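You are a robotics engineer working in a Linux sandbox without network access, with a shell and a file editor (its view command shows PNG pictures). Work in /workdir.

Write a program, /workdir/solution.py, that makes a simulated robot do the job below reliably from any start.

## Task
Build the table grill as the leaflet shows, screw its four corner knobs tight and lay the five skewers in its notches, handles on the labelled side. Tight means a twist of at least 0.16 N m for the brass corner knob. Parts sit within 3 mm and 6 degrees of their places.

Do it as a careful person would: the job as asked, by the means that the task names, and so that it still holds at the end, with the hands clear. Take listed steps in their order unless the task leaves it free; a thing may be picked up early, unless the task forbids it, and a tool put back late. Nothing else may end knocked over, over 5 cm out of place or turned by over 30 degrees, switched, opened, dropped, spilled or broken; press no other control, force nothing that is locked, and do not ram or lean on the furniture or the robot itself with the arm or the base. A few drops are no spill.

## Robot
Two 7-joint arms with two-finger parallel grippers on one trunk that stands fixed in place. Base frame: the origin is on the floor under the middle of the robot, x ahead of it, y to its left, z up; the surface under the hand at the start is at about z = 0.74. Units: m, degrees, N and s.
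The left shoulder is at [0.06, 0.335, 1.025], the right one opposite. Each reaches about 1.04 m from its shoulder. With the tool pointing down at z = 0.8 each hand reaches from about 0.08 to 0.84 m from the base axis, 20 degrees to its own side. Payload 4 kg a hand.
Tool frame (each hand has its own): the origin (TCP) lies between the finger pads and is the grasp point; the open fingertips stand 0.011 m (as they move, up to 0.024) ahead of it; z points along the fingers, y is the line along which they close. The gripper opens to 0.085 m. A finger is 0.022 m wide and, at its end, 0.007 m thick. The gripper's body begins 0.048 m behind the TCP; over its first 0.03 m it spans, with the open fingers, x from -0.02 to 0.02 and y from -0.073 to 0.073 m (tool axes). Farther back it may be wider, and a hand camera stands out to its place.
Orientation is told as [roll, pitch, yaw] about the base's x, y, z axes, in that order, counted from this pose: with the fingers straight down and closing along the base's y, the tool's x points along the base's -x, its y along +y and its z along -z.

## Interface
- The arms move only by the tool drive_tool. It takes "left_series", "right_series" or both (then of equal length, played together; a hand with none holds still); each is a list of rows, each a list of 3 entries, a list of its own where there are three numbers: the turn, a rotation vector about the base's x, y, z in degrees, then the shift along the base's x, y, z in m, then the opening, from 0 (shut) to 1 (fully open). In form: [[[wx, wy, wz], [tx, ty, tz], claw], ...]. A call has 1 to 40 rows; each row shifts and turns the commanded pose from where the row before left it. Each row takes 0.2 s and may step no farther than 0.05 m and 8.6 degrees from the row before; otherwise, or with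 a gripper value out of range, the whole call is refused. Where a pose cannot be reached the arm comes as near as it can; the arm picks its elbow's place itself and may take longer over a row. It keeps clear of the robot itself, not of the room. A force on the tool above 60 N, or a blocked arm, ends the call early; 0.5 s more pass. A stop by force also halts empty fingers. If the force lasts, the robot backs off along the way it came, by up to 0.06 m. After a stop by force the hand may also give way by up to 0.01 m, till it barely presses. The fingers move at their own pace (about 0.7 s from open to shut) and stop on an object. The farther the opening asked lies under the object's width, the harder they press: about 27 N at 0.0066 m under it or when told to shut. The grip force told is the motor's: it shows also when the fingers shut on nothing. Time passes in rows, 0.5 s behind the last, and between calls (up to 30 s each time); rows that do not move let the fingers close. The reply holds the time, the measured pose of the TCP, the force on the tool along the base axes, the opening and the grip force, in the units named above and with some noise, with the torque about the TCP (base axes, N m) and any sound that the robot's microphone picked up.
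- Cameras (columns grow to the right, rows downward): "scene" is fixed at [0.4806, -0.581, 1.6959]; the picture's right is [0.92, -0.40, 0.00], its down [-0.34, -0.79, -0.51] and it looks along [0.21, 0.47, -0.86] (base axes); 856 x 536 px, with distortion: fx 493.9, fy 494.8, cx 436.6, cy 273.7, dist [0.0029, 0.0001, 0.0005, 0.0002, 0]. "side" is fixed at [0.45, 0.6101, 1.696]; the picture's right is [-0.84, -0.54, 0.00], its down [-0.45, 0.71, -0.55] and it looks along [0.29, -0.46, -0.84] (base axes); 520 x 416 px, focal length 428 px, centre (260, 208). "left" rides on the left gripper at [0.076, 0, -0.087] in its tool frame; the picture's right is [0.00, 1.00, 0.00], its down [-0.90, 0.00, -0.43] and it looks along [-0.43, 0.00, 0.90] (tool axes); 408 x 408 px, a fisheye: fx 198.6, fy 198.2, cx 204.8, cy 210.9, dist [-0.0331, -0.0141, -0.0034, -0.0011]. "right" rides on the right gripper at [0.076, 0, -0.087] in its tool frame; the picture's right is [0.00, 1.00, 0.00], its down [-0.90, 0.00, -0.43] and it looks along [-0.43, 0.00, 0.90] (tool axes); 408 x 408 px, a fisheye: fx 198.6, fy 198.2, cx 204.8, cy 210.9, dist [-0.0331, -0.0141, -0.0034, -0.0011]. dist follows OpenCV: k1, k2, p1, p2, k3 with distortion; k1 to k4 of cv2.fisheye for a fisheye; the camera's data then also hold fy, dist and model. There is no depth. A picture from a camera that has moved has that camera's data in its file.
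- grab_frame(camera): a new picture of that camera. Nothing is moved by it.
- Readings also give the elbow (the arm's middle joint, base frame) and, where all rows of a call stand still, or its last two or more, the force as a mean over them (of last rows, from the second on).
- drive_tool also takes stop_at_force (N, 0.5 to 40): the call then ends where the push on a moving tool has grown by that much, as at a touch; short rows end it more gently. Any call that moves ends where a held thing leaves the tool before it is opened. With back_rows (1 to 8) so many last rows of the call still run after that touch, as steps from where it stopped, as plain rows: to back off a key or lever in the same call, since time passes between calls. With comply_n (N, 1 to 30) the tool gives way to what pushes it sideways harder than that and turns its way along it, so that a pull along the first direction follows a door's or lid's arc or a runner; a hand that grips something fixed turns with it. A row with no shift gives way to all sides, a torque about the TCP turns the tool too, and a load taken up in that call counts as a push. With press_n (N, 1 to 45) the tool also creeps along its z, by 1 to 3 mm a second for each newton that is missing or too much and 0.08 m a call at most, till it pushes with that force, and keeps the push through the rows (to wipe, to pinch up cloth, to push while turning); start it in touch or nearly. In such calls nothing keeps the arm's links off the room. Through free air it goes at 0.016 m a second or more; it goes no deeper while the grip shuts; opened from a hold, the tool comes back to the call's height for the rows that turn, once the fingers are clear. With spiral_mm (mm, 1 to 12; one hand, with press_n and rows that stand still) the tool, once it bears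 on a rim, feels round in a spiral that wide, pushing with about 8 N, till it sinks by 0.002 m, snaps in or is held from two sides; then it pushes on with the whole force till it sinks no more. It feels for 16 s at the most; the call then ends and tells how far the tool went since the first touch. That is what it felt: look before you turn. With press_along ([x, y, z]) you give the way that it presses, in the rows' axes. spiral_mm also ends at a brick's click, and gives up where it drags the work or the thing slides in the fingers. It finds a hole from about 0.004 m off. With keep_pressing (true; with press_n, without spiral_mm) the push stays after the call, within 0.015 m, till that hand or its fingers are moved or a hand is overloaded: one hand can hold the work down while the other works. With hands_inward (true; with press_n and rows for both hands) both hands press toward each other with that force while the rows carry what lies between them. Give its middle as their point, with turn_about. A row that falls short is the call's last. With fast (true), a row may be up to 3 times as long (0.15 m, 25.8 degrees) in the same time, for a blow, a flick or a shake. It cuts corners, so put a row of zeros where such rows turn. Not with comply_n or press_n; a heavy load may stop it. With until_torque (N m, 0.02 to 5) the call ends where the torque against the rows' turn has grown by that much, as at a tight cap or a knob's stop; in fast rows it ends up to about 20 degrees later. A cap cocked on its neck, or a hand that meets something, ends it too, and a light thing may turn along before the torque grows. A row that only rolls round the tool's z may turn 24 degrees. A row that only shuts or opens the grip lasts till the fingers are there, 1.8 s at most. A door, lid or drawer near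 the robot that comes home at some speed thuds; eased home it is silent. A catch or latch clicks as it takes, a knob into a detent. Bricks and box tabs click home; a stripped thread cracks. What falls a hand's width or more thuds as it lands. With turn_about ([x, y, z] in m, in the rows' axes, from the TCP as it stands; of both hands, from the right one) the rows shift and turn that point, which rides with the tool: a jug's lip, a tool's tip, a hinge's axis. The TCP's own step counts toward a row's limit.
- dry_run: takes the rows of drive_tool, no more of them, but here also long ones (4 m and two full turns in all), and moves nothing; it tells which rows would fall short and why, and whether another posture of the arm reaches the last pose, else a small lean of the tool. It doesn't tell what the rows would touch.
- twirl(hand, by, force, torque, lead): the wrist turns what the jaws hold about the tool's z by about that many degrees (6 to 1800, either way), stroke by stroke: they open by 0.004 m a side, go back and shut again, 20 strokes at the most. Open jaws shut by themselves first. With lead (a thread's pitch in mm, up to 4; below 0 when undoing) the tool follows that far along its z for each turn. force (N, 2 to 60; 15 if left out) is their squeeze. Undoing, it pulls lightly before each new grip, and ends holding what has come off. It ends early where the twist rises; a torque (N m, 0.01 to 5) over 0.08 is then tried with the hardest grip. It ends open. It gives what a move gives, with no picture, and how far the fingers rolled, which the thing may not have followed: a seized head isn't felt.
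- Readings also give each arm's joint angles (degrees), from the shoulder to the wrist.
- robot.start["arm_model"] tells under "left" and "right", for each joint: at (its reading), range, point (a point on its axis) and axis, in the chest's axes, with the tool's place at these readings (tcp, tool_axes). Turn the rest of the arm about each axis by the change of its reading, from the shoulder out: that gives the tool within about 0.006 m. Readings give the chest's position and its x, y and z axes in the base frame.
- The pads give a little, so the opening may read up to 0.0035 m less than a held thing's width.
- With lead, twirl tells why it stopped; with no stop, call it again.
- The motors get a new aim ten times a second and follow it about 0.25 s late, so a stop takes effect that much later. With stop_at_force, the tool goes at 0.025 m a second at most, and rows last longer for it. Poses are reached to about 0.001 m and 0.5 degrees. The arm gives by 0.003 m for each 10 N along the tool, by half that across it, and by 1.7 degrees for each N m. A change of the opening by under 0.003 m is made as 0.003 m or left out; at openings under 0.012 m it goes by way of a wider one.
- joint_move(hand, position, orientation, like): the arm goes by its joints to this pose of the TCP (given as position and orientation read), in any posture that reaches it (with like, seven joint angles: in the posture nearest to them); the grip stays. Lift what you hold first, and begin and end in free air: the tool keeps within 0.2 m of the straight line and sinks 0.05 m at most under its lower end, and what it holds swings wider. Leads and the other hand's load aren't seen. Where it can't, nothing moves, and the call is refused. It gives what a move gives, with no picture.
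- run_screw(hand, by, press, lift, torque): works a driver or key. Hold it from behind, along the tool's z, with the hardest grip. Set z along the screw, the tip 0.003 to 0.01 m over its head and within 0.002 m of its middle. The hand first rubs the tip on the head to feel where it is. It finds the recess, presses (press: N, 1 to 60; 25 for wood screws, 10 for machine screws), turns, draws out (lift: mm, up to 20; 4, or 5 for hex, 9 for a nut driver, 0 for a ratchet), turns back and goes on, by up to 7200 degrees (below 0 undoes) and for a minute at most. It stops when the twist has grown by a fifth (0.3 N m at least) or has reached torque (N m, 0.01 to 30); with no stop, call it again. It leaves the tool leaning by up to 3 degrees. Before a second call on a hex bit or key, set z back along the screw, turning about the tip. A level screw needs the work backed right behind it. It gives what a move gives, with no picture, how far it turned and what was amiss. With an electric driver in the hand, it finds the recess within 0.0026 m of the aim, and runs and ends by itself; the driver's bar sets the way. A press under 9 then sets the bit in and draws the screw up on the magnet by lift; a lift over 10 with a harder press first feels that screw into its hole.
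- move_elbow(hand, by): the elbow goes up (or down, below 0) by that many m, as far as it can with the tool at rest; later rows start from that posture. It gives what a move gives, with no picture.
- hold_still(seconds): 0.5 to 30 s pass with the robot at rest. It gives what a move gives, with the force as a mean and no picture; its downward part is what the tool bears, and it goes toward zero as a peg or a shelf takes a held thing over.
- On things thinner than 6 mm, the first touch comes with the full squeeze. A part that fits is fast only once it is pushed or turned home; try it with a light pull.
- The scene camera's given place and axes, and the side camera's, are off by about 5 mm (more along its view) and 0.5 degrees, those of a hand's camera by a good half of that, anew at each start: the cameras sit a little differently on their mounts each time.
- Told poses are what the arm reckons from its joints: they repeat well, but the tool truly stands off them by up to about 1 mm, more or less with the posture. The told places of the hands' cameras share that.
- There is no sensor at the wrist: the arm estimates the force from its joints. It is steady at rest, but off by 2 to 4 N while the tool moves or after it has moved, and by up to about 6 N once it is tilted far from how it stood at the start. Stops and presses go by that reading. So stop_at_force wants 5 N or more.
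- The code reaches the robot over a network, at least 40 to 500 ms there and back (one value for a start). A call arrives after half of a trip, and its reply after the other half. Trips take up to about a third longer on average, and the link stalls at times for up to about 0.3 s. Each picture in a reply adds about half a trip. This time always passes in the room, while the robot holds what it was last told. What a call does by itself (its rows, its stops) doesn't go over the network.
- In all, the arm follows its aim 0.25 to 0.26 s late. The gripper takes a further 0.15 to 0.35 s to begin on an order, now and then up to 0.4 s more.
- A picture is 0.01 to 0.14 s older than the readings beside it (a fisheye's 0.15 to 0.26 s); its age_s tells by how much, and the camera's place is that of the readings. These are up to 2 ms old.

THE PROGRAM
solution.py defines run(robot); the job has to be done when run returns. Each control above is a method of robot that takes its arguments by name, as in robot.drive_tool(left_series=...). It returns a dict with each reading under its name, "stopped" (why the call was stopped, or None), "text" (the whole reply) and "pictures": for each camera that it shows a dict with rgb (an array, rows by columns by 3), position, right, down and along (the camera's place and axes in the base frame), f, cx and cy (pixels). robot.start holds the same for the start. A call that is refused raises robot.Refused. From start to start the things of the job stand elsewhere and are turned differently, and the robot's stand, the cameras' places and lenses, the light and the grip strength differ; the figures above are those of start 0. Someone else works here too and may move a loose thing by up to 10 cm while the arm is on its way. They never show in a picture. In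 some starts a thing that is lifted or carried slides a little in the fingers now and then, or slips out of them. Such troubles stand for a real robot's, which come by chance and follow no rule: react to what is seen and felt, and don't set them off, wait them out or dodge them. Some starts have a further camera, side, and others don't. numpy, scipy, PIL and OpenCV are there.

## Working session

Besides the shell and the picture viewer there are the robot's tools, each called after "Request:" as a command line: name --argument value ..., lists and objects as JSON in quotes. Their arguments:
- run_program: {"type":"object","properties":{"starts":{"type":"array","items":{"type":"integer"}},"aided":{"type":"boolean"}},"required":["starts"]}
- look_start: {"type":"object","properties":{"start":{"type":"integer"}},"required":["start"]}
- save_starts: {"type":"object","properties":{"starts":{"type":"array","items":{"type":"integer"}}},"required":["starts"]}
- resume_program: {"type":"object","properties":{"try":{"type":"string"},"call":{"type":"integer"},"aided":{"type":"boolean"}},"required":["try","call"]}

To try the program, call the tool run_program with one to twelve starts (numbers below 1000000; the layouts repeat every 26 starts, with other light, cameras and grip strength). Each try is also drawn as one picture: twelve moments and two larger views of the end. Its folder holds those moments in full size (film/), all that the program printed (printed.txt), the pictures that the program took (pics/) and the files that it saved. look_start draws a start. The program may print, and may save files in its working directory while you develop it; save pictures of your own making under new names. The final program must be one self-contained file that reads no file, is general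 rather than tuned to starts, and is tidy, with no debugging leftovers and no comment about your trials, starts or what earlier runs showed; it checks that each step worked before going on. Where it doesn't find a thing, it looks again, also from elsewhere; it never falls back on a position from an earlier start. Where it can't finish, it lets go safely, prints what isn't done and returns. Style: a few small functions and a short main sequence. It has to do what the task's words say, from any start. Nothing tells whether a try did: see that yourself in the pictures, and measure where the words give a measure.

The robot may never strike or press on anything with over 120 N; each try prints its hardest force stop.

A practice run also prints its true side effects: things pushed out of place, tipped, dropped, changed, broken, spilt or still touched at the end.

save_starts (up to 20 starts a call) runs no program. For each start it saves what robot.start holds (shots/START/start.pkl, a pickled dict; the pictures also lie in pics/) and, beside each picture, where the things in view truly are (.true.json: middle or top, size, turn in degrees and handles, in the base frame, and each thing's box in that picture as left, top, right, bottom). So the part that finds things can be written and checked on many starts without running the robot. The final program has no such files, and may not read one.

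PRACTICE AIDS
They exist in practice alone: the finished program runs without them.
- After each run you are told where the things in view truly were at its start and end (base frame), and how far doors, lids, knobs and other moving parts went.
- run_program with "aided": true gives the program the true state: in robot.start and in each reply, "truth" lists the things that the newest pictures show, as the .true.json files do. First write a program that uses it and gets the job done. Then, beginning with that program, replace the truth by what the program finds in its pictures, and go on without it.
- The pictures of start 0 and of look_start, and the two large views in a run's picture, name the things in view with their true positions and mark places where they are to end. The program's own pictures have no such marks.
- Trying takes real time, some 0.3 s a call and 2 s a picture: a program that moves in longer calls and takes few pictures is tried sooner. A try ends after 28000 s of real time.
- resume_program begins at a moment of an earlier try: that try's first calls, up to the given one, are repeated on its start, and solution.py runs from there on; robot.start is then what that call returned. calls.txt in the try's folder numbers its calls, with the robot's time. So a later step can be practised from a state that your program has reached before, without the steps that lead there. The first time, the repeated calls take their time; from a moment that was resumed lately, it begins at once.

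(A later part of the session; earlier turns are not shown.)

```bash
cd /workdir && ls runs | tail -30; grep -v travel runs/021_start2/log.txt | cut -c1-170 | head -150
```

```text
017_start16
017_start18
017_start19
017_start2
017_start22
017_start23
017_start24
017_start3
017_start6
017_start8
018_start0
018_start4
019_start1
019_start11
019_start18
019_start19
019_start2
019_start7
020_start0
020_start1
020_start11
020_start18
020_start4
020_start7
021_start1
021_start14
021_start18
021_start2
021_start24
021_start7
  40 c  4 p10     pan [0.5 0.5 0.5]
  78 c 15 p20     grate [0.6 0.6 0.5 0.3]
  78 c 17 p20     grate [ 0.3  0.3  0.3  0.  -0.1]
  78 c 18 p20   found grate [761. 346. 754.] err [ 0.3 -0.5 -0.2] yaw 0.2 tilt 0.5/0.0
  78 c 18 p20   found grate [602. 365. 755.] err [1.7 0.6 1.4] yaw 0.2 tilt 3.0/0.0
  78 c 18 p20     long wall [0.6 0.6]
  78 c 22 p20     long wall [0.5 0.4 0.3 0.3]
  78 c 22 p20   found long wall [671. 197. 776.] err [ 0.9 -0.3 -2.2] yaw -0.1 tilt 1.0/0.0
  78 c 22 p20   found long wall [671. 145. 777.] err [ 1.   0.2 -1. ] yaw 0.1 tilt 0.3/0.0
  78 c 26 p20     end wall [0.4 0.4 0.4 0.4 0.4 0.3]
  78 c 27 p20     end wall [0.4 0.4 0.4 0.3 0. ]
  78 c 27 p20   found end wall [ 539. -146.  776.] err [-1.7 -0.9 -2.5] yaw -0.3 tilt 1.0/1.0
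  78 c 27 p20   found end wall [540.  15. 776.] err [-1.4  0.1 -2.5] yaw 0.6 tilt 1.9/1.0
  78 c 29 p20     knob [0.8 0.8 0.5 0.5 0.1 0.1]
  78 c 29 p20     knob [0.8 0.5 0.5 0.1 0.1]
  78 c 29 p20     knob [0.5 0.5 0.1 0.1]
  78 c 30 p20     knob [ 0.5 -0.  -0. ]
  78 c 30 p20   found knob [597.  14. 749.] err [-0.2  0.5 -2.7] yaw 0.0 tilt 0.0/0.0
  78 c 30 p20   found knob [ 542. -269.  749.] err [-0.3  0.1 -2.6] yaw 0.0 tilt 0.0/0.0
  78 c 30 p20   found knob [ 712. -576.  751.] err [-0.6 -0.7 -1.1] yaw 0.0 tilt 0.0/0.0
  78 c 30 p20   found knob [ 561. -527.  751.] err [ 0.3 -0.  -0.6] yaw 0.0 tilt 0.0/0.0
  78 c 31 p20     skewer [ 0.6  0.5 -0.1 -0.3 -0.3]
  78 c 33 p20     skewer [0.5 0.5 0.5 0.5 0.4 0.4]
  78 c 34 p20     skewer [0.5 0.5 0.5 0.4 0.4 0.4]
  78 c 35 p20     skewer [0.4 0.4 0.4 0.3 0.  0. ]
  78 c 36 p20     skewer [0.4 0.3 0.2 0.  0.  0. ]
  78 c 36 p20   found skewer [ 700. -365.  761.] err [ 0.5 -0.4  1.3] yaw 0.0 tilt 0.7/0.0
  78 c 36 p20   found skewer [ 719. -452.  764.] err [-0.5  2.1  4.4] yaw -1.9 tilt 2.9/0.0
  78 c 36 p20   found skewer [ 700. -409.  761.] err [-0.2 -0.5  0.9] yaw 0.1 tilt 0.7/0.0
  78 c 36 p20   found skewer [ 491. -149.  746.] err [0.4 0.2 1.5] yaw -0.2 tilt 0.8/2.0
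  78 c 36 p20   found skewer [ 748. -244.  748.] err [-1.   0.1  3. ] yaw 89.9 tilt 0.1/90.0
  78 c 36 p20 plan grate left 1.0 True [601. 365. 747.] lean 20 slant 0
 117 c 37 p22   refined 0.10 0.37 0.39 grate [601. 364. 754.] err [0.6 0.1 0.3] yaw 0.2 tilt 1.2/0.0
 117 c 37 p22 plan grate left 1.1 True [601. 364. 746.] lean 20 slant 0
 121 c 37 p23   refined 0.14 0.30 0.32 grate [601. 364. 754.] err [52.6 -7.6  0.1] yaw 0.1 tilt 1.3/0.0
 130 c 37 p23   gap 0.0 short [-0.1 -0.9  0.2  0.   0.3 -0.1]
 130 c 37 p23 !! 130 s: the fingers missed the grate
 132 c 38 p23 plan grate left 1.6 True [761. 347. 746.] lean 20 slant 0
 138 c 38 p25   refined 0.54 0.64 0.78 grate [761. 346. 753.] err [-0.1 -1.1 -0.5] yaw 0.2 tilt 0.3/0.0
 138 c 38 p25 plan grate left 1.7 True [761. 346. 745.] lean 20 slant 0
 144 c 39 p26   refined 0.73 0.67 0.72 grate [761. 346. 754.] err [-0.  -0.9 -0.5] yaw 0.2 tilt 0.3/0.0
 152 c 39 p26   gap 0.012 short [-0.6  0.4  0.2 -0.1 -0.1  0.1]
 163 c 39 p27     pan 0.64 pan [705. -66. 801.] err [-0.2 -0.7 -0. ] yaw -0.1 tilt 0.0/0.0
 163 c 39 p27   slid [0.2 0.5 0.6 0.5 0.2 0. ] 0.15 0.65
 163 c 39 p27   held grate [ 704. -115.  808.] err [-0.5  0.2  0.3] yaw -0.2 tilt 0.8/0.0
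 163 c 39 p27   line up 0.02 [-0.3 -0.3  0.9 -0.7  0.4 -0.1]
 180 c 40 p29     pan 0.70 pan [705. -66. 801.] err [ 0. -1.  0.] yaw -0.1 tilt 0.0/0.0
 180 c 41 p29   refined 0.54 0.48 0.66 grate [ 704. -128.  788.] err [-1.1 -0.7 -0.2] yaw -0.2 tilt 0.4/0.0
 180 c 41 p29 misfit grate 0.45
 180 c 41 p29 plan grate left 0.5 True [601. 364. 746.] lean 10 slant 0
 190 c 41 p31 gone grate 0.28 0.18 0.40
 190 c 41 p31 !! 190 s: the grate is not where it was
 198 c 44 p34     grate [0.5 0.5 0.5]
 198 c 44 p34   found grate [548. 372. 753.] err [-0.3  0.  -0.7] yaw 0.3 tilt 0.4/0.0
 198 c 44 p34 plan grate left 0.6 True [548. 372. 745.] lean 10 slant 0
 207 c 45 p36   refined 0.35 0.29 0.58 grate [547. 372. 753.] err [-0.7  0.2 -0.8] yaw 0.3 tilt 0.6/0.0
 207 c 45 p36 plan grate left 0.6 True [547. 372. 745.] lean 10 slant 0
 212 c 46 p37   refined 0.52 0.37 0.56 grate [547. 372. 753.] err [-0.5  0.2 -0.6] yaw 0.4 tilt 0.7/0.0
 221 c 46 p37   gap 0.012 short [ 1.   1.3  1.1 -0.  -0.3 -0.4]
 234 c 46 p38     pan 0.76 pan [705. -66. 801.] err [-0.5 -1.  -0. ] yaw -0.1 tilt 0.0/0.0
 234 c 47 p38   slid [-0.9  0.8 -1.2  1.8  0.1  0.2] 0.25 0.58
 234 c 47 p38   held grate [705. -17. 806.] err [ 1.4 -0.   1.5] yaw -0.2 tilt 1.8/1.0
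 234 c 47 p38   line up 0.02 [ 0.8 -0.5 -1.  -1.8 -0.  -0.1]
 238 c 47 p39     pan 0.75 pan [705. -66. 801.] err [-0.3 -0.9  0. ] yaw -0.1 tilt 0.0/0.0
 238 c 47 p39   slid [-0.3  0.2 -1.7 -0.1 -0.5 -0.1] 0.30 0.58
 238 c 47 p39   held grate [705. -17. 806.] err [ 1.2 -0.3 -0.3] yaw -0.2 tilt 2.2/2.0
 238 c 47 p39   line up 0.02 [ 0.6  0.1 -1.8  2.1 -0.4 -0.1]
 243 c 48 p40     pan 0.75 pan [705. -66. 801.] err [-0.4 -0.8 -0. ] yaw -0.1 tilt 0.0/0.0
 243 c 48 p40   slid [ 2.4  0.3 -0.  -0.1 -0.3 -0.2] 0.35 0.65
 243 c 48 p40   held grate [703. -17. 808.] err [-0.2 -0.3 -0.3] yaw 0.2 tilt 0.5/0.0
 243 c 48 p40   line up 0.02 [-1.8 -0.6  0.2 -0.2 -0.5  0.3]
 263 c 48 p42     pan 0.66 pan [705. -66. 801.] err [ 0.1 -1.5 -0. ] yaw -0.2 tilt 0.0/0.0
 263 c 49 p42   refined 0.62 0.53 0.71 grate [706.  -7. 787.] err [ 0.1 -0.8 -0.6] yaw 0.0 tilt 0.3/0.0
 263 c 49 p42 misfit grate 0.52
 263 c 49 p42 plan long wall right 3.6 True [671. 145. 777.] lean 44 slant 0
 277 c 50 p44   refined 0.37 0.40 0.48 long wall [670. 144. 778.] err [-0.3 -0.7  0.1] yaw -0.1 tilt 0.3/0.0
 277 c 50 p44 plan long wall right 3.5 True [670. 144. 778.] lean 44 slant 0
 281 c 50 p45   refined 0.65 0.45 0.58 long wall [670. 144. 778.] err [-0.3 -0.5  0.2] yaw -0.2 tilt 1.0/0.0
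 290 c 50 p45   gap 0.002 short [-0.6  0.5  1.3 -0.2 -0.1 -0.2]
 306 c 51 p47     pan 0.60 pan [705. -66. 801.] err [-0.  -0.6 -0. ] yaw -0.1 tilt 0.0/0.0
 306 c 52 p47   slid [ 0.6 -0.4 -1.5  0.3 -0.   0.2] 0.60 0.79
 306 c 52 p47   held long wall [771. -66. 911.] err [ 0.5  0.  -0.4] yaw -0.1 tilt 0.4/0.0
 306 c 52 p47   line up 0.097 [-0.2 -0.7 -1.4 -0.3 -0.1 -0. ]
 315 c 52 p49     pan 0.61 pan [705. -66. 801.] err [ 0.1 -0.5 -0. ] yaw -0.1 tilt 0.0/0.0
 315 c 52 p49   slid [ 0.4 -0.7  0.2  0.2  0.   0.3] 0.56 0.81
 315 c 52 p49   held long wall [770. -67. 891.] err [ 0.8  0.3 -0.4] yaw -0.3 tilt 0.2/0.0
 315 c 52 p49   line up 0.075 [-1.1  0.3  0.6 -0.   0.2 -0.1]
 326 c 53 p51     pan 0.62 pan [705. -65. 801.] err [ 0.  -0.5 -0. ] yaw -0.1 tilt 0.0/0.0
 326 c 53 p51   slid [-0.5 -0.6  0.6  0.2 -0.   0.3] 0.55 0.81
 326 c 53 p51   held long wall [770. -66. 881.] err [ 1.2 -0.1 -0.8] yaw 0.2 tilt 0.3/0.0
 326 c 53 p51   feet [66.8 65.7] [-0.3 -0.2  0.2 -0.1 -0.3  0.3] [-1.5, 0.8, 1.0]
 346 c 54 p54     pan 0.57 pan [705. -66. 801.] err [-0.3 -0.6 -0. ] yaw -0.1 tilt 0.0/0.0
 346 c 54 p54   refined 0.31 0.36 0.80 long wall [769. -65. 817.] err [ 0.1 -1.1  1.6] yaw -0.0 tilt 0.9/0.0
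 346 c 54 p54 misfit long wall 0.73
 346 c 55 p54 plan long wall left 0.8 True [671. 197. 776.] lean 11 slant 0
 359 c 55 p56   refined 0.57 0.51 0.75 long wall [670. 197. 777.] err [-0.1 -0.2 -0.5] yaw 0.0 tilt 0.3/0.0
 359 c 56 p56 plan long wall left 0.8 True [670. 197. 777.] lean 11 slant 0
 364 c 56 p57   refined 0.43 0.50 0.69 long wall [670. 197. 778.] err [-0.1 -0.3 -0.4] yaw -0.0 tilt 0.3/0.0
 372 c 56 p57   gap 0.002 short [-0.8  0.7  0.4 -0.1 -0.  -0.3]
 386 c 57 p59     pan 0.57 pan [705. -66. 801.] err [-0.1 -0.8  0. ] yaw 0.1 tilt 0.0/0.0
 386 c 57 p59   slid [-1.5  0.1 -1.1 -0.3  0.4 -0.1] 0.67 0.84
 386 c 57 p59   held long wall [640. -66. 912.] err [-0.1 -1.1 -0.5] yaw 0.0 tilt 0.3/1.0
 386 c 57 p59   line up 0.097 [-0.1 -0.1 -0.5 -0.2  0.3 -0.1]
 395 c 57 p61     pan 0.57 pan [705. -66. 801.] err [-0.3 -0.7 -0. ] yaw 0.1 tilt 0.0/0.0
 395 c 58 p61   slid [ 0.3 -0.2  0.  -0.1 -0.1 -0.1] 0.61 0.77
 395 c 58 p61   held long wall [640. -66. 890.] err [ 0.5 -1.5 -0.1] yaw -0.0 tilt 0.3/0.0
 395 c 58 p61   line up 0.075 [-0.1  0.7 -0.1 -0.  -0.3 -0.2]
 406 c 58 p63     pan 0.58 pan [705. -66. 801.] err [ 0.2 -0.6 -0. ] yaw 0.0 tilt 0.0/0.0
 406 c 59 p63   slid [ 0.4  0.1  0.6 -0.1  0.1 -0. ] 0.60 0.78
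 406 c 59 p63   held long wall [640. -65. 882.] err [ 0.2 -1.3 -0.1] yaw -0.1 tilt 0.3/0.0
 406 c 59 p63   feet [66.9 66.9] [-0.3 -0.1  0.9 -0.3 -0.  -0.1] [-1.3, 2.5, -3.4]
 425 c 60 p66     pan 0.53 pan [705. -66. 801.] err [ 0.2 -1.  -0. ] yaw -0.2 tilt 0.0/0.0
 425 c 61 p66 gone long wall 0.04 0.47 0.74
 425 c 61 p66 !! 425 s: the long wall is not where it was
 441 c 63 p69     long wall [0.4 0.4 0.4]
 441 c 63 p69   found long wall [640. -59. 816.] err [-0.1  5.7  1.4] yaw -0.0 tilt 0.2/0.0
 441 c 64 p69 plan long wall right 0.2 True [640. -59. 816.] lean 0 slant 0
 451 c 64 p71     pan 0.44 pan [705. -66. 801.] err [-0.1 -1.3 -0. ] yaw -0.0 tilt 0.0/0.0
 451 c 65 p71   refined 0.48 0.40 0.59 long wall [640. -66. 814.] err [-0.1 -1.  -0.6] yaw -0.0 tilt 1.3/0.0
 451 c 65 p71 misfit long wall 0.41
 451 c 65 p71 plan end wall right 0.5 True [ 553. -146.  776.] lean 15 slant 0
 459 c 66 p73   refined 0.51 0.38 0.72 end wall [ 540. -145.  778.] err [-0.7 -0.2  0.4] yaw -0.0 tilt 1.0/1.0
 459 c 66 p73 plan end wall right 0.5 True [ 554. -145.  779.] lean 15 slant 0
 464 c 67 p74   refined 0.64 0.43 0.78 end wall [ 540. -145.  778.] err [-0.6 -0.4  0.4] yaw -0.0 tilt 1.4/1.0
 473 c 67 p74   gap 0.002 short [-0.5  0.3 -0.2 -0.   0.1  0.3]
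 487 c 67 p76     pan 0.51 pan [705. -65. 801.] err [ 0.3 -0.4 -0. ] yaw -0.1 tilt 0.0/0.0
 487 c 68 p76   slid [ 1.7 -0.4 -1.6  0.3 -0.2 -0.2] 0.78 0.88
 487 c 68 p76   held end wall [ 704. -211.  911.] err [-0.3 -1.1 -0.3] yaw -0.0 tilt 0.2/0.0
 487 c 68 p76   line up 0.097 [-1.3 -1.7 -1.2  0.2 -0.   0.1]
 496 c 68 p78     pan 0.55 pan [705. -65. 801.] err [ 0.3 -0.3 -0. ] yaw -0.2 tilt 0.0/0.0
 496 c 69 p78   slid [ 0.3 -0.3  0.5  0.3  0.  -0. ] 0.77 0.93
 496 c 69 p78   held end wall [ 706. -209.  891.] err [-0.9 -1.1 -0.2] yaw 0.2 tilt 0.5/0.0
 496 c 69 p78   line up 0.075 [ 1.5  0.2  0.8 -0.  -0.5  0.4]
 502 c 69 p80     pan 0.53 pan [705. -65. 801.] err [ 0.  -0.2 -0. ] yaw -0.2 tilt 0.0/0.0
 502 c 70 p80   slid [ 0.3 -0.2  0.2  0.3 -0.1  0.1] 0.78 0.92
 502 c 70 p80   held end wall [ 705. -209.  891.] err [-0.3 -0.7 -0.4] yaw -0.2 tilt 0.1/0.0
 502 c 70 p80   line up 0.075 [ 0.1  0.6  0.7  0.1  0.  -0. ]
 513 c 70 p82     pan 0.52 pan [705. -65. 801.] err [ 0.1 -0.5 -0. ] yaw -0.2 tilt 0.0/0.0
 513 c 71 p82   slid [-0.1 -0.4  0.3  0.4 -0.2  0. ] 0.76 0.88
 513 c 71 p82   held end wall [ 704. -210.  882.] err [-0.8 -1.  -0.3] yaw 0.3 tilt 0.4/0.0
 513 c 71 p82   feet [67.1 66.3] [-0.1 -0.5  0.7 -0.1 -0.4 -0.6] [-1.0, 2.1, -1.9]
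 532 c 71 p85     pan 0.44 pan [705. -65. 801.] err [ 0.  -0.5 -0. ] yaw -0.1 tilt 0.0/0.0
 532 c 72 p85   refined 0.50 0.62 0.68 end wall [ 705. -210.  816.] err [-1.2 -0.7  0.7] yaw -0.4 tilt 0.5/0.0
 532 c 72 p85 misfit end wall 0.36
 532 c 72 p85 plan end wall left 0.6 True [554.  15. 776.] lean 15 slant 0
 543 c 73 p87   refined 0.33 0.35 0.72 end wall [541.  15. 778.] err [-0.4 -0.4  0.1] yaw -0.3 tilt 0.8/1.0
 543 c 73 p87 plan end wall left 0.5 True [555.  15. 778.] lean 15 slant 0
 549 c 73 p87   elbow left [0.258, 0.0191, 1.2281]
 551 c 74 p88   refined 0.65 0.40 0.77 end wall [541.  15. 778.] err [-0.1 -0.3 -0.1] yaw -0.2 tilt 1.6/1.0
 560 c 74 p88   gap 0.002 short [ 0.1  0.1 -0.2 -0.1  0.2 -0.1]
```

```bash
cd /workdir && cp -r src tmp/src_bak3 && grep -h "stuck" runs/0*/log.txt | cut -c1-420 | head; grep -rhi "force" runs/0*/calls.txt 2>/dev/null | grep -iv stop_at_force | head -5; ls runs/021_start2 | grep -v '^p[0-9]'; grep -v travel runs/021_start2/log.txt | cut -c1-170 | sed -n '165,235p'
```

```text
 125 c 17 p20 stuck left None [0.6158, 0.0205, 0.9339] [39.6, -6.6, -102.4] [-0.7, 42.8, -54.2, 101.9, 90.3, 40.2, 176.1] [-0.3, -1.9, -1.9] time: 125.0 left_position: [0.6158, 0.0205, 0.9339] left_orientation: [39.6, -6.6, -102.4] left_force: [-0.3, -1.9, -1.9] left_ft_torque: [-0.23, -0.47, 0.14] left_finger_gap: 0.0 left_grip_force: 26.0 left_joint angles: [-0.7, 42.8, -54.2, 101.9, 90.3, 40.2, 176.1] left_elbow: 
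 126 c 17 p20 stuck left None [0.6152, 0.0199, 0.9362] [39.7, -6.6, -102.0] [-1.0, 43.0, -55.2, 101.8, 90.4, 41.2, 175.8] [-0.6, -1.5, -0.7] time: 126.2 left_position: [0.6152, 0.0199, 0.9362] left_orientation: [39.7, -6.6, -102.0] left_force: [-0.6, -1.5, -0.7] left_ft_torque: [-0.3, -0.39, 0.08] left_finger_gap: 0.0 left_grip_force: 25.6 left_joint angles: [-1.0, 43.0, -55.2, 101.8, 90.4, 41.2, 175.8] left_elbow: [
 128 c 17 p20 stuck left None [0.6152, 0.0204, 0.9387] [40.2, -6.6, -102.1] [-1.0, 42.6, -55.1, 102.2, 91.1, 41.0, 175.0] [-1.2, -1.7, -0.8] time: 127.6 left_position: [0.6152, 0.0204, 0.9387] left_orientation: [40.2, -6.6, -102.1] left_force: [-1.2, -1.7, -0.8] left_ft_torque: [-0.29, -0.49, 0.15] left_finger_gap: 0.0 left_grip_force: 25.6 left_joint angles: [-1.0, 42.6, -55.1, 102.2, 91.1, 41.0, 175.0] left_elbow: 
 278 c 24 p35 stuck right None [0.6419, 0.1932, 0.8467] [6.7, 12.7, -149.3] [45.9, 79.3, 10.4, 2.3, -0.6, 87.9, -15.0] [0.7, -0.8, -0.3] time: 277.6 left_position: [0.4199, 0.4497, 1.0493] left_orientation: [0.1, 0.1, -179.9] left_force: [0.3, 0.0, -0.9] left_ft_torque: [0.0, -0.08, 0.23] left_finger_gap: 0.0236 left_grip_force: 0.0 left_joint angles: [-35.3, 11.4, -20.3, 94.0, 3.9, 75.3, 14.3] left_elbow: [0.1229, 0
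 678 c 47 p96 stuck right None [0.594, -0.2674, 0.9984] [-24.3, -11.0, -134.0] [-5.3, 58.1, -27.6, 30.4, 9.0, 117.0, 31.3] [-0.2, -0.3, -0.4] time: 677.5 left_position: [0.6457, 0.0007, 0.9458] left_orientation: [27.9, 11.9, -177.4] left_force: [-1.8, -1.0, -1.1] left_ft_torque: [-0.05, -0.44, 0.08] left_finger_gap: 0.0 left_grip_force: 26.0 left_joint angles: [4.8, 43.3, -28.1, 74.4, -2.1, 43.2, -20.7] left_elbow: [
 679 c 47 p96 stuck right None [0.5918, -0.2783, 0.9788] [-27.5, -10.4, -130.0] [-3.2, 59.1, -12.2, 30.5, -2.5, 117.5, 41.2] [-1.9, -0.9, -0.4] time: 679.1 left_position: [0.6457, 0.0008, 0.9458] left_orientation: [27.9, 11.9, -177.4] left_force: [-2.0, -1.0, -1.2] left_ft_torque: [-0.06, -0.45, 0.09] left_finger_gap: 0.0 left_grip_force: 25.5 left_joint angles: [4.8, 43.3, -28.1, 74.4, -2.1, 43.2, -20.7] left_elbow:
 680 c 47 p96 stuck right None [0.5907, -0.2787, 0.9831] [-27.6, -10.3, -129.9] [-3.2, 58.9, -12.3, 30.1, -2.5, 118.1, 41.2] [-1.2, -1.5, -2.2] time: 680.2 left_position: [0.6457, 0.0008, 0.9457] left_orientation: [27.9, 11.9, -177.4] left_force: [-2.0, -0.9, -1.2] left_ft_torque: [-0.06, -0.45, 0.09] left_finger_gap: 0.0 left_grip_force: 25.5 left_joint angles: [4.8, 43.3, -28.1, 74.4, -2.1, 43.2, -20.7] left_elbow:
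 681 c 47 p96 stuck right None [0.5906, -0.2789, 0.9875] [-27.3, -9.6, -130.0] [-3.5, 58.0, -12.5, 31.0, -2.7, 117.4, 41.4] [-1.8, -0.2, -2.2] time: 681.4 left_position: [0.6458, 0.0008, 0.9458] left_orientation: [27.9, 11.9, -177.4] left_force: [-1.5, -1.1, -1.7] left_ft_torque: [-0.07, -0.39, 0.06] left_finger_gap: 0.0 left_grip_force: 25.3 left_joint angles: [4.8, 43.3, -28.1, 74.4, -2.1, 43.2, -20.7] left_elbow: 
 682 c 47 p96 stuck right None [0.5908, -0.279, 0.9929] [-27.1, -9.5, -130.5] [-3.6, 57.8, -12.5, 30.4, -2.9, 118.0, 40.8] [-1.3, -0.8, -2.2] time: 682.5 left_position: [0.6457, 0.0007, 0.9458] left_orientation: [27.9, 11.9, -177.4] left_force: [-1.4, -1.1, -1.7] left_ft_torque: [-0.06, -0.37, 0.06] left_finger_gap: 0.0 left_grip_force: 25.9 left_joint angles: [4.8, 43.3, -28.1, 74.4, -2.1, 43.2, -20.7] left_elbow: [
 684 c 47 p96 stuck right None [0.5898, -0.2791, 0.9984] [-26.6, -9.2, -130.6] [-3.6, 56.9, -12.5, 30.9, -2.8, 117.7, 40.8] [-0.4, -0.5, -2.7] time: 683.7 left_position: [0.6458, 0.0008, 0.9457] left_orientation: [27.9, 11.9, -177.4] left_force: [-1.2, -1.2, -1.6] left_ft_torque: [-0.07, -0.35, 0.04] left_finger_gap: 0.0 left_grip_force: 25.5 left_joint angles: [4.8, 43.3, -28.1, 74.4, -2.1, 43.3, -20.7] left_elbow: 
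calls.txt
film
film.png
log.txt
pics
printed.txt
solution.py
 612 c 78 p97 misfit end wall 0.20
 612 c 79 p97 plan knob left 1.8 True [597.  14. 749.] lean 16 slant 0
 623 c 81 p99   refined 0.69 0.72 0.61 knob [597.  13. 750.] err [ 0.4 -0.  -2.3] yaw 0.0 tilt 0.0/0.0
 623 c 82 p99 plan knob left 1.7 True [597.  13. 750.] lean 16 slant 0
 628 c 82 p100   refined 0.79 0.74 0.64 knob [597.  13. 750.] err [ 0.5 -0.3 -2.3] yaw 0.0 tilt 0.0/0.0
 636 c 82 p100   gap 0.0235 short [-0.  -0.   0.4 -0.  -0.2 -0.2]
 649 c 83 p102     pan 0.36 pan [705. -66. 801.] err [ 0.3 -0.9 -0. ] yaw -0.5 tilt 0.0/0.0
 649 c 83 p102   slid [ 1.4 -0.3 -0.9  0.   0.   0. ] 0.48 0.33
 649 c 83 p102   held knob [768.  63. 882.] err [-0.9 -0.7 -2.8] yaw 0.0 tilt 0.2/0.0
 649 c 83 p102   line up 0.015 [ 3.2  1.3 -1.  -0.1  0.2  0.1]
 654 c 83 p104     pan 0.35 pan [705. -66. 801.] err [ 0.4 -0.8 -0. ] yaw -0.6 tilt 0.0/0.0
 654 c 84 p104   slid [-0.  -0.4  0.1  0.   0.   0. ] 0.50 0.33
 654 c 84 p104   held knob [771.  64. 883.] err [-0.8 -0.8 -2.1] yaw 0.0 tilt 0.2/0.0
 654 c 84 p104   line up 0.015 [ 0.8 -0.5 -0.4 -0.1  0.2  0.2]
 660 c 84 p104   knob height 0.003227578380738838
 665 c 84 p104   knob height -0.0025724216192610783
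 676 c 84 p107     pan 0.42 pan [705. -66. 801.] err [-0.1 -0.9 -0. ] yaw -0.2 tilt 0.0/0.0
 676 c 85 p107   refined 0.64 0.64 0.49 knob [770.  64. 867.] err [ 0.  -1.  -1.4] yaw 0.0 tilt 1.0/0.0
 676 c 85 p107 misfit knob 0.47
 676 c 85 p107 tighten left 30 16
 690 c 85 p107   stroke 60 False 0.0235 [0.2, 0.08, 0.01] [-2.6, 3.5, 0.7] 
 698 c 85 p107   stroke 120 False 0.0235 [0.28, -0.08, 0.0] [-1.3, -2.3, 2.2] 
 705 c 85 p107   stroke 180 False 0.0232 [0.22, -0.16, 0.11] [-4.2, 2.6, -1.1] 
 713 c 85 p107   stroke 240 False 0.0232 [0.34, 0.15, 0.03] [-2.2, 2.1, -0.8] 
 720 c 85 p107   stroke 300 False 0.0232 [0.52, 0.17, -0.01] [0.4, -1.9, -0.8] 
 726 c 85 p107   stroke 360 False 0.0232 [-0.03, 0.13, 0.03] [-3.7, 3.7, 0.9] 
 734 c 85 p107   stroke 421 False 0.0232 [-0.15, 0.06, -0.09] [3.1, 1.3, -0.6] 
 741 c 85 p107   stroke 481 False 0.0232 [0.43, -0.2, 0.09] [-2.1, 0.1, -1.7] 
 748 c 85 p107   stroke 541 False 0.0232 [0.2, 0.01, 0.1] [-1.0, 2.8, 1.1] 
 755 c 85 p107   stroke 601 False 0.0232 [0.21, -0.01, 0.02] [-4.2, 2.7, 1.0] 
 762 c 85 p107   stroke 661 False 0.0232 [0.34, 0.19, -0.12] [-2.3, 3.0, -0.4] 
 769 c 85 p107   stroke 721 False 0.0232 [0.43, -0.01, 0.0] [-5.7, 3.0, 0.7] 
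 776 c 85 p107   stroke 781 False 0.0232 [0.36, 0.06, -0.01] [-0.4, 3.0, 0.4] 
 783 c 85 p107   stroke 842 False 0.0232 [0.11, -0.05, -0.01] [-3.0, 3.3, -3.8] 
 790 c 85 p107   stroke 901 False 0.0232 [0.02, 0.2, 0.05] [0.2, 0.8, 0.4] 
 796 c 85 p107   stroke 961 False 0.0232 [0.03, -0.01, -0.07] [-3.3, 5.1, 0.0] 
 803 c 85 p107   stroke 1021 False 0.0232 [0.21, 0.05, 0.15] [-3.3, 1.7, 1.0] 
 810 c 85 p107   stroke 1081 False 0.0232 [0.44, -0.01, 0.07] [-3.7, 2.3, -0.3] 
 818 c 85 p107   stroke 1141 False 0.0232 [0.14, 0.08, -0.08] [-0.7, 2.3, -0.6] 
 826 c 85 p107   stroke 1201 False 0.0232 [-0.01, 0.03, 0.05] [-1.5, 1.9, 2.1] 
 833 c 85 p107   stroke 1261 False 0.0232 [0.31, -0.05, 0.02] [-4.6, 1.9, -1.1] 
 841 c 85 p107   stroke 1321 False 0.0232 [0.32, 0.23, -0.02] [-1.5, 2.2, 0.4] 
 848 c 85 p107   stroke 1381 False 0.0232 [0.43, 0.1, 0.01] [-3.2, 0.8, -1.2] 
 855 c 85 p107   stroke 1442 False 0.0232 [0.17, 0.09, 0.07] [-2.7, 3.2, -1.3] 
 862 c 85 p107   stroke 1502 False 0.0232 [0.45, 0.32, -0.03] [1.5, -0.3, 0.4] 
 868 c 85 p107   stroke 1562 False 0.0232 [0.32, 0.04, 0.06] [-4.6, 2.6, 0.4] 
 876 c 85 p107   stroke 1622 False 0.0232 [0.09, -0.09, -0.11] [-3.7, 3.9, -0.3] 
 883 c 85 p107   stroke 1682 False 0.0232 [-0.03, 0.2, 0.04] [-3.9, 5.3, 0.9] 
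 890 c 85 p107   stroke 1743 False 0.0232 [0.29, 0.25, -0.01] [-1.8, 2.4, -1.8] 
 897 c 85 p107   stroke 1803 False 0.0235 [0.49, 0.09, 0.02] [-2.7, 1.7, 1.3] 
 905 c 85 p107   stroke 1863 False 0.0232 [0.12, -0.01, 0.01] [2.2, 2.6, 0.2] [(0.863, 52.0, 0)]
 914 c 85 p107   stroke 1923 False 0.0232 [-0.15, -0.11, 0.02] [-7.7, 6.4, 3.1] [(0.863, -7.0, 0)]
 922 c 85 p107   stroke 1982 False 0.0232 [0.17, 0.28, -0.02] [-1.3, 4.0, -0.3] [(0.863, -66.0, 0)]
 930 c 85 p107   stroke 2042 False 0.0232 [-0.01, 0.1, 0.0] [-3.0, 4.1, 1.3] [(0.863, -126.0, 0)]
 939 c 85 p107   stroke 2103 False 0.0232 [-0.09, -0.01, 0.06] [-0.8, 1.9, -1.0] [(0.863, 174.0, 0)]
 948 c 85 p107   stroke 2161 True 0.0232 [0.13, 0.12, -0.19] [0.1, 0.2, -0.9] [(0.862, 117.0, 0)]
 963 c 85 p107   twirl the twist at the wrist rose to the torque asked for 0.0 [(0.862, 113.0, 0)]
 970 c 86 p107 plan knob right 1.6 True [ 542. -269.  749.] lean 16 slant 0
 981 c 88 p109   refined 0.61 0.68 0.50 knob [ 542. -269.  750.] err [-0.4 -0.2 -2. ] yaw 0.0 tilt 0.0/0.0
 981 c 88 p109 plan knob right 1.4 True [ 542. -269.  750.] lean 16 slant 0
 985 c 88 p110   refined 0.65 0.67 0.51 knob [ 542. -269.  750.] err [-0.5  0.  -2. ] yaw 0.0 tilt 0.0/0.0
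 994 c 88 p110   gap 0.0241 short [ 0.1 -0.5  0.4 -0.1  0.2 -0.2]
1010 c 89 p112     pan 0.39 pan [705. -65. 801.] err [ 0.1 -0.  -0. ] yaw -0.0 tilt 0.0/0.0
1010 c 90 p112   slid [ 0.6 -0.1  1.5 -0.   0.   0. ] 0.62 0.41
1010 c 90 p112   held knob [ 770. -196.  885.] err [ 0.6  0.3 -0.8] yaw 0.0 tilt 0.0/0.0
1010 c 90 p112   line up 0.015 [-0.8  0.1  2.   0.  -0.  -0.4]
1016 c 90 p114     pan 0.38 pan [705. -65. 801.] err [ 0.2 -0.  -0. ] yaw -0.0 tilt 0.0/0.0
1016 c 90 p114   slid [-0.4 -0.  -0.3 -0.   0.   0. ] 0.64 0.43
1016 c 90 p114   held knob [ 771. -195.  882.] err [-0.3  0.7 -0.5] yaw 0.0 tilt 0.1/0.0
1016 c 90 p114   line up 0.015 [ 0.  -0.7 -0.8 -0.1 -0.   0.1]
1022 c 90 p114   knob height -0.00039880151018767407
```

```bash
cd /workdir && grep -h "stuck\|!!" runs/021*/log.txt | cut -c1-260 | head -50; grep -h "pan 0\.[0-4]" runs/021*/log.txt | awk '{for(i=1;i<=NF;i++) if($i=="pan"){print $(i+1);break}}' | sort | uniq -c | head -20
```

```text
 928 c 71 p107 !! 928 s: the knob is not in the hand
 952 c 73 p113 !! 952 s: the fingers missed the knob
 964 c 75 p116 !! 964 s: the knob is not where it was
 979 c 78 p122 !! 979 s: the knob is not where it was
1071 c 86 p150 !! 1071 s: the knob is not where it was
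1169 c 94 p178 !! 1169 s: the knob is not where it was
1185 c 96 p184 !! 1185 s: the knob is not where it was
1276 c103 p212 !! 1276 s: the knob is not where it was
1293 c106 p218 !! 1293 s: the knob is not where it was
1389 c113 p246 !! 1389 s: the knob is not where it was
1389 c113 p246 !! Not done: the knob and all that comes after it.
 105 c 31 p23 !! 105 s: the grate is not where it was
 190 c 38 p35 stuck left stopped in row 5 (left hand): the arm was blocked; the commanded pose is now the measured one [0.8704, 0.4965, 0.7861] [1.8, 21.0, -171.4] [-17.9, 77.8, -30.6, 23.6, 29.2, 60.7, -1.9] [0.3, 0.4, -4.2] time: 189.7 left_position: [0.8704
 190 c 38 p35 !! 190 s: joint_move was refused: it found no way there; nothing moved
 420 c 57 p72 !! 420 s: the long wall is not where it was
1554 c107 p167 !! 1554 s: the knob is not where it was
2105 c129 p242 !! 2105 s: the knob is not where it was
2120 c130 p247 !! 2120 s: the knob is not where it was
2137 c132 p252 !! 2137 s: the knob is not where it was
2157 c133 p259 stuck left None [0.5389, 0.2904, 0.9567] [-12.7, 21.4, 113.4] [-38.6, 88.3, -130.7, 109.0, -90.4, -107.7, 175.3] [0.4, 0.0, -1.3] time: 2156.9 left_position: [0.5389, 0.2904, 0.9567] left_orientation: [-12.7, 21.4, 113.4] left_force: [0.4, 0.0, 
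2293 c143 p292 !! 2293 s: the knob is not where it was
2309 c145 p297 !! 2309 s: the knob is not where it was
2337 c146 p304 stuck left None [0.5378, 0.291, 0.9572] [-12.9, 21.4, 113.0] [-35.3, 91.5, -135.8, 109.2, -87.9, -114.0, 175.4] [0.7, 1.3, -1.7] time: 2336.7 left_position: [0.5378, 0.291, 0.9572] left_orientation: [-12.9, 21.4, 113.0] left_force: [0.7, 1.3, -1
2470 c154 p337 !! 2470 s: the knob is not where it was
2470 c154 p337 !! Not done: the knob and all that comes after it.
 373 c 53 p58 !! 373 s: the long wall is not where it was
 388 c 56 p61 !! 388 s: no way to move the long wall
 388 c 57 p61 !! 388 s: no way to move the long wall
 388 c 59 p61 !! 388 s: no way to move the long wall
 388 c 60 p61 !! 388 s: no way to move the long wall
 388 c 61 p61 !! 388 s: no way to move the long wall
 388 c 63 p61 !! 388 s: no way to move the long wall
 388 c 64 p61 !! 388 s: no way to move the long wall
 388 c 66 p61 !! 388 s: no way to move the long wall
 388 c 68 p61 !! 388 s: no way to move the long wall
 388 c 68 p61 !! Not done: the long wall and all that comes after it.
 130 c 37 p23 !! 130 s: the fingers missed the grate
 190 c 41 p31 !! 190 s: the grate is not where it was
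 425 c 61 p66 !! 425 s: the long wall is not where it was
2210 c121 p178 !! 2210 s: no way to move the skewer
2210 c122 p178 !! 2210 s: no way to move the skewer
2210 c122 p178 !! 2210 s: no way to move the skewer
2210 c123 p178 !! 2210 s: no way to move the skewer
2210 c123 p178 !! 2210 s: no way to move the skewer
2210 c124 p178 !! 2210 s: no way to move the skewer
2210 c124 p178 !! 2210 s: no way to move the skewer
2210 c125 p178 !! 2210 s: no way to move the skewer
2210 c125 p178 !! 2210 s: no way to move the skewer
2210 c126 p178 !! 2210 s: no way to move the skewer
2210 c126 p178 !! Not done: the skewer and all that comes after it.
      1 0.28
      2 0.31
      2 0.32
      4 0.33
      2 0.34
      2 0.35
      1 0.36
      1 0.37
      3 0.38
      5 0.39
      2 0.41
      2 0.42
      3 0.43
      3 0.44
      1 0.45
      1 0.46
      2 0.47
      1 0.48
      5 0.49
```

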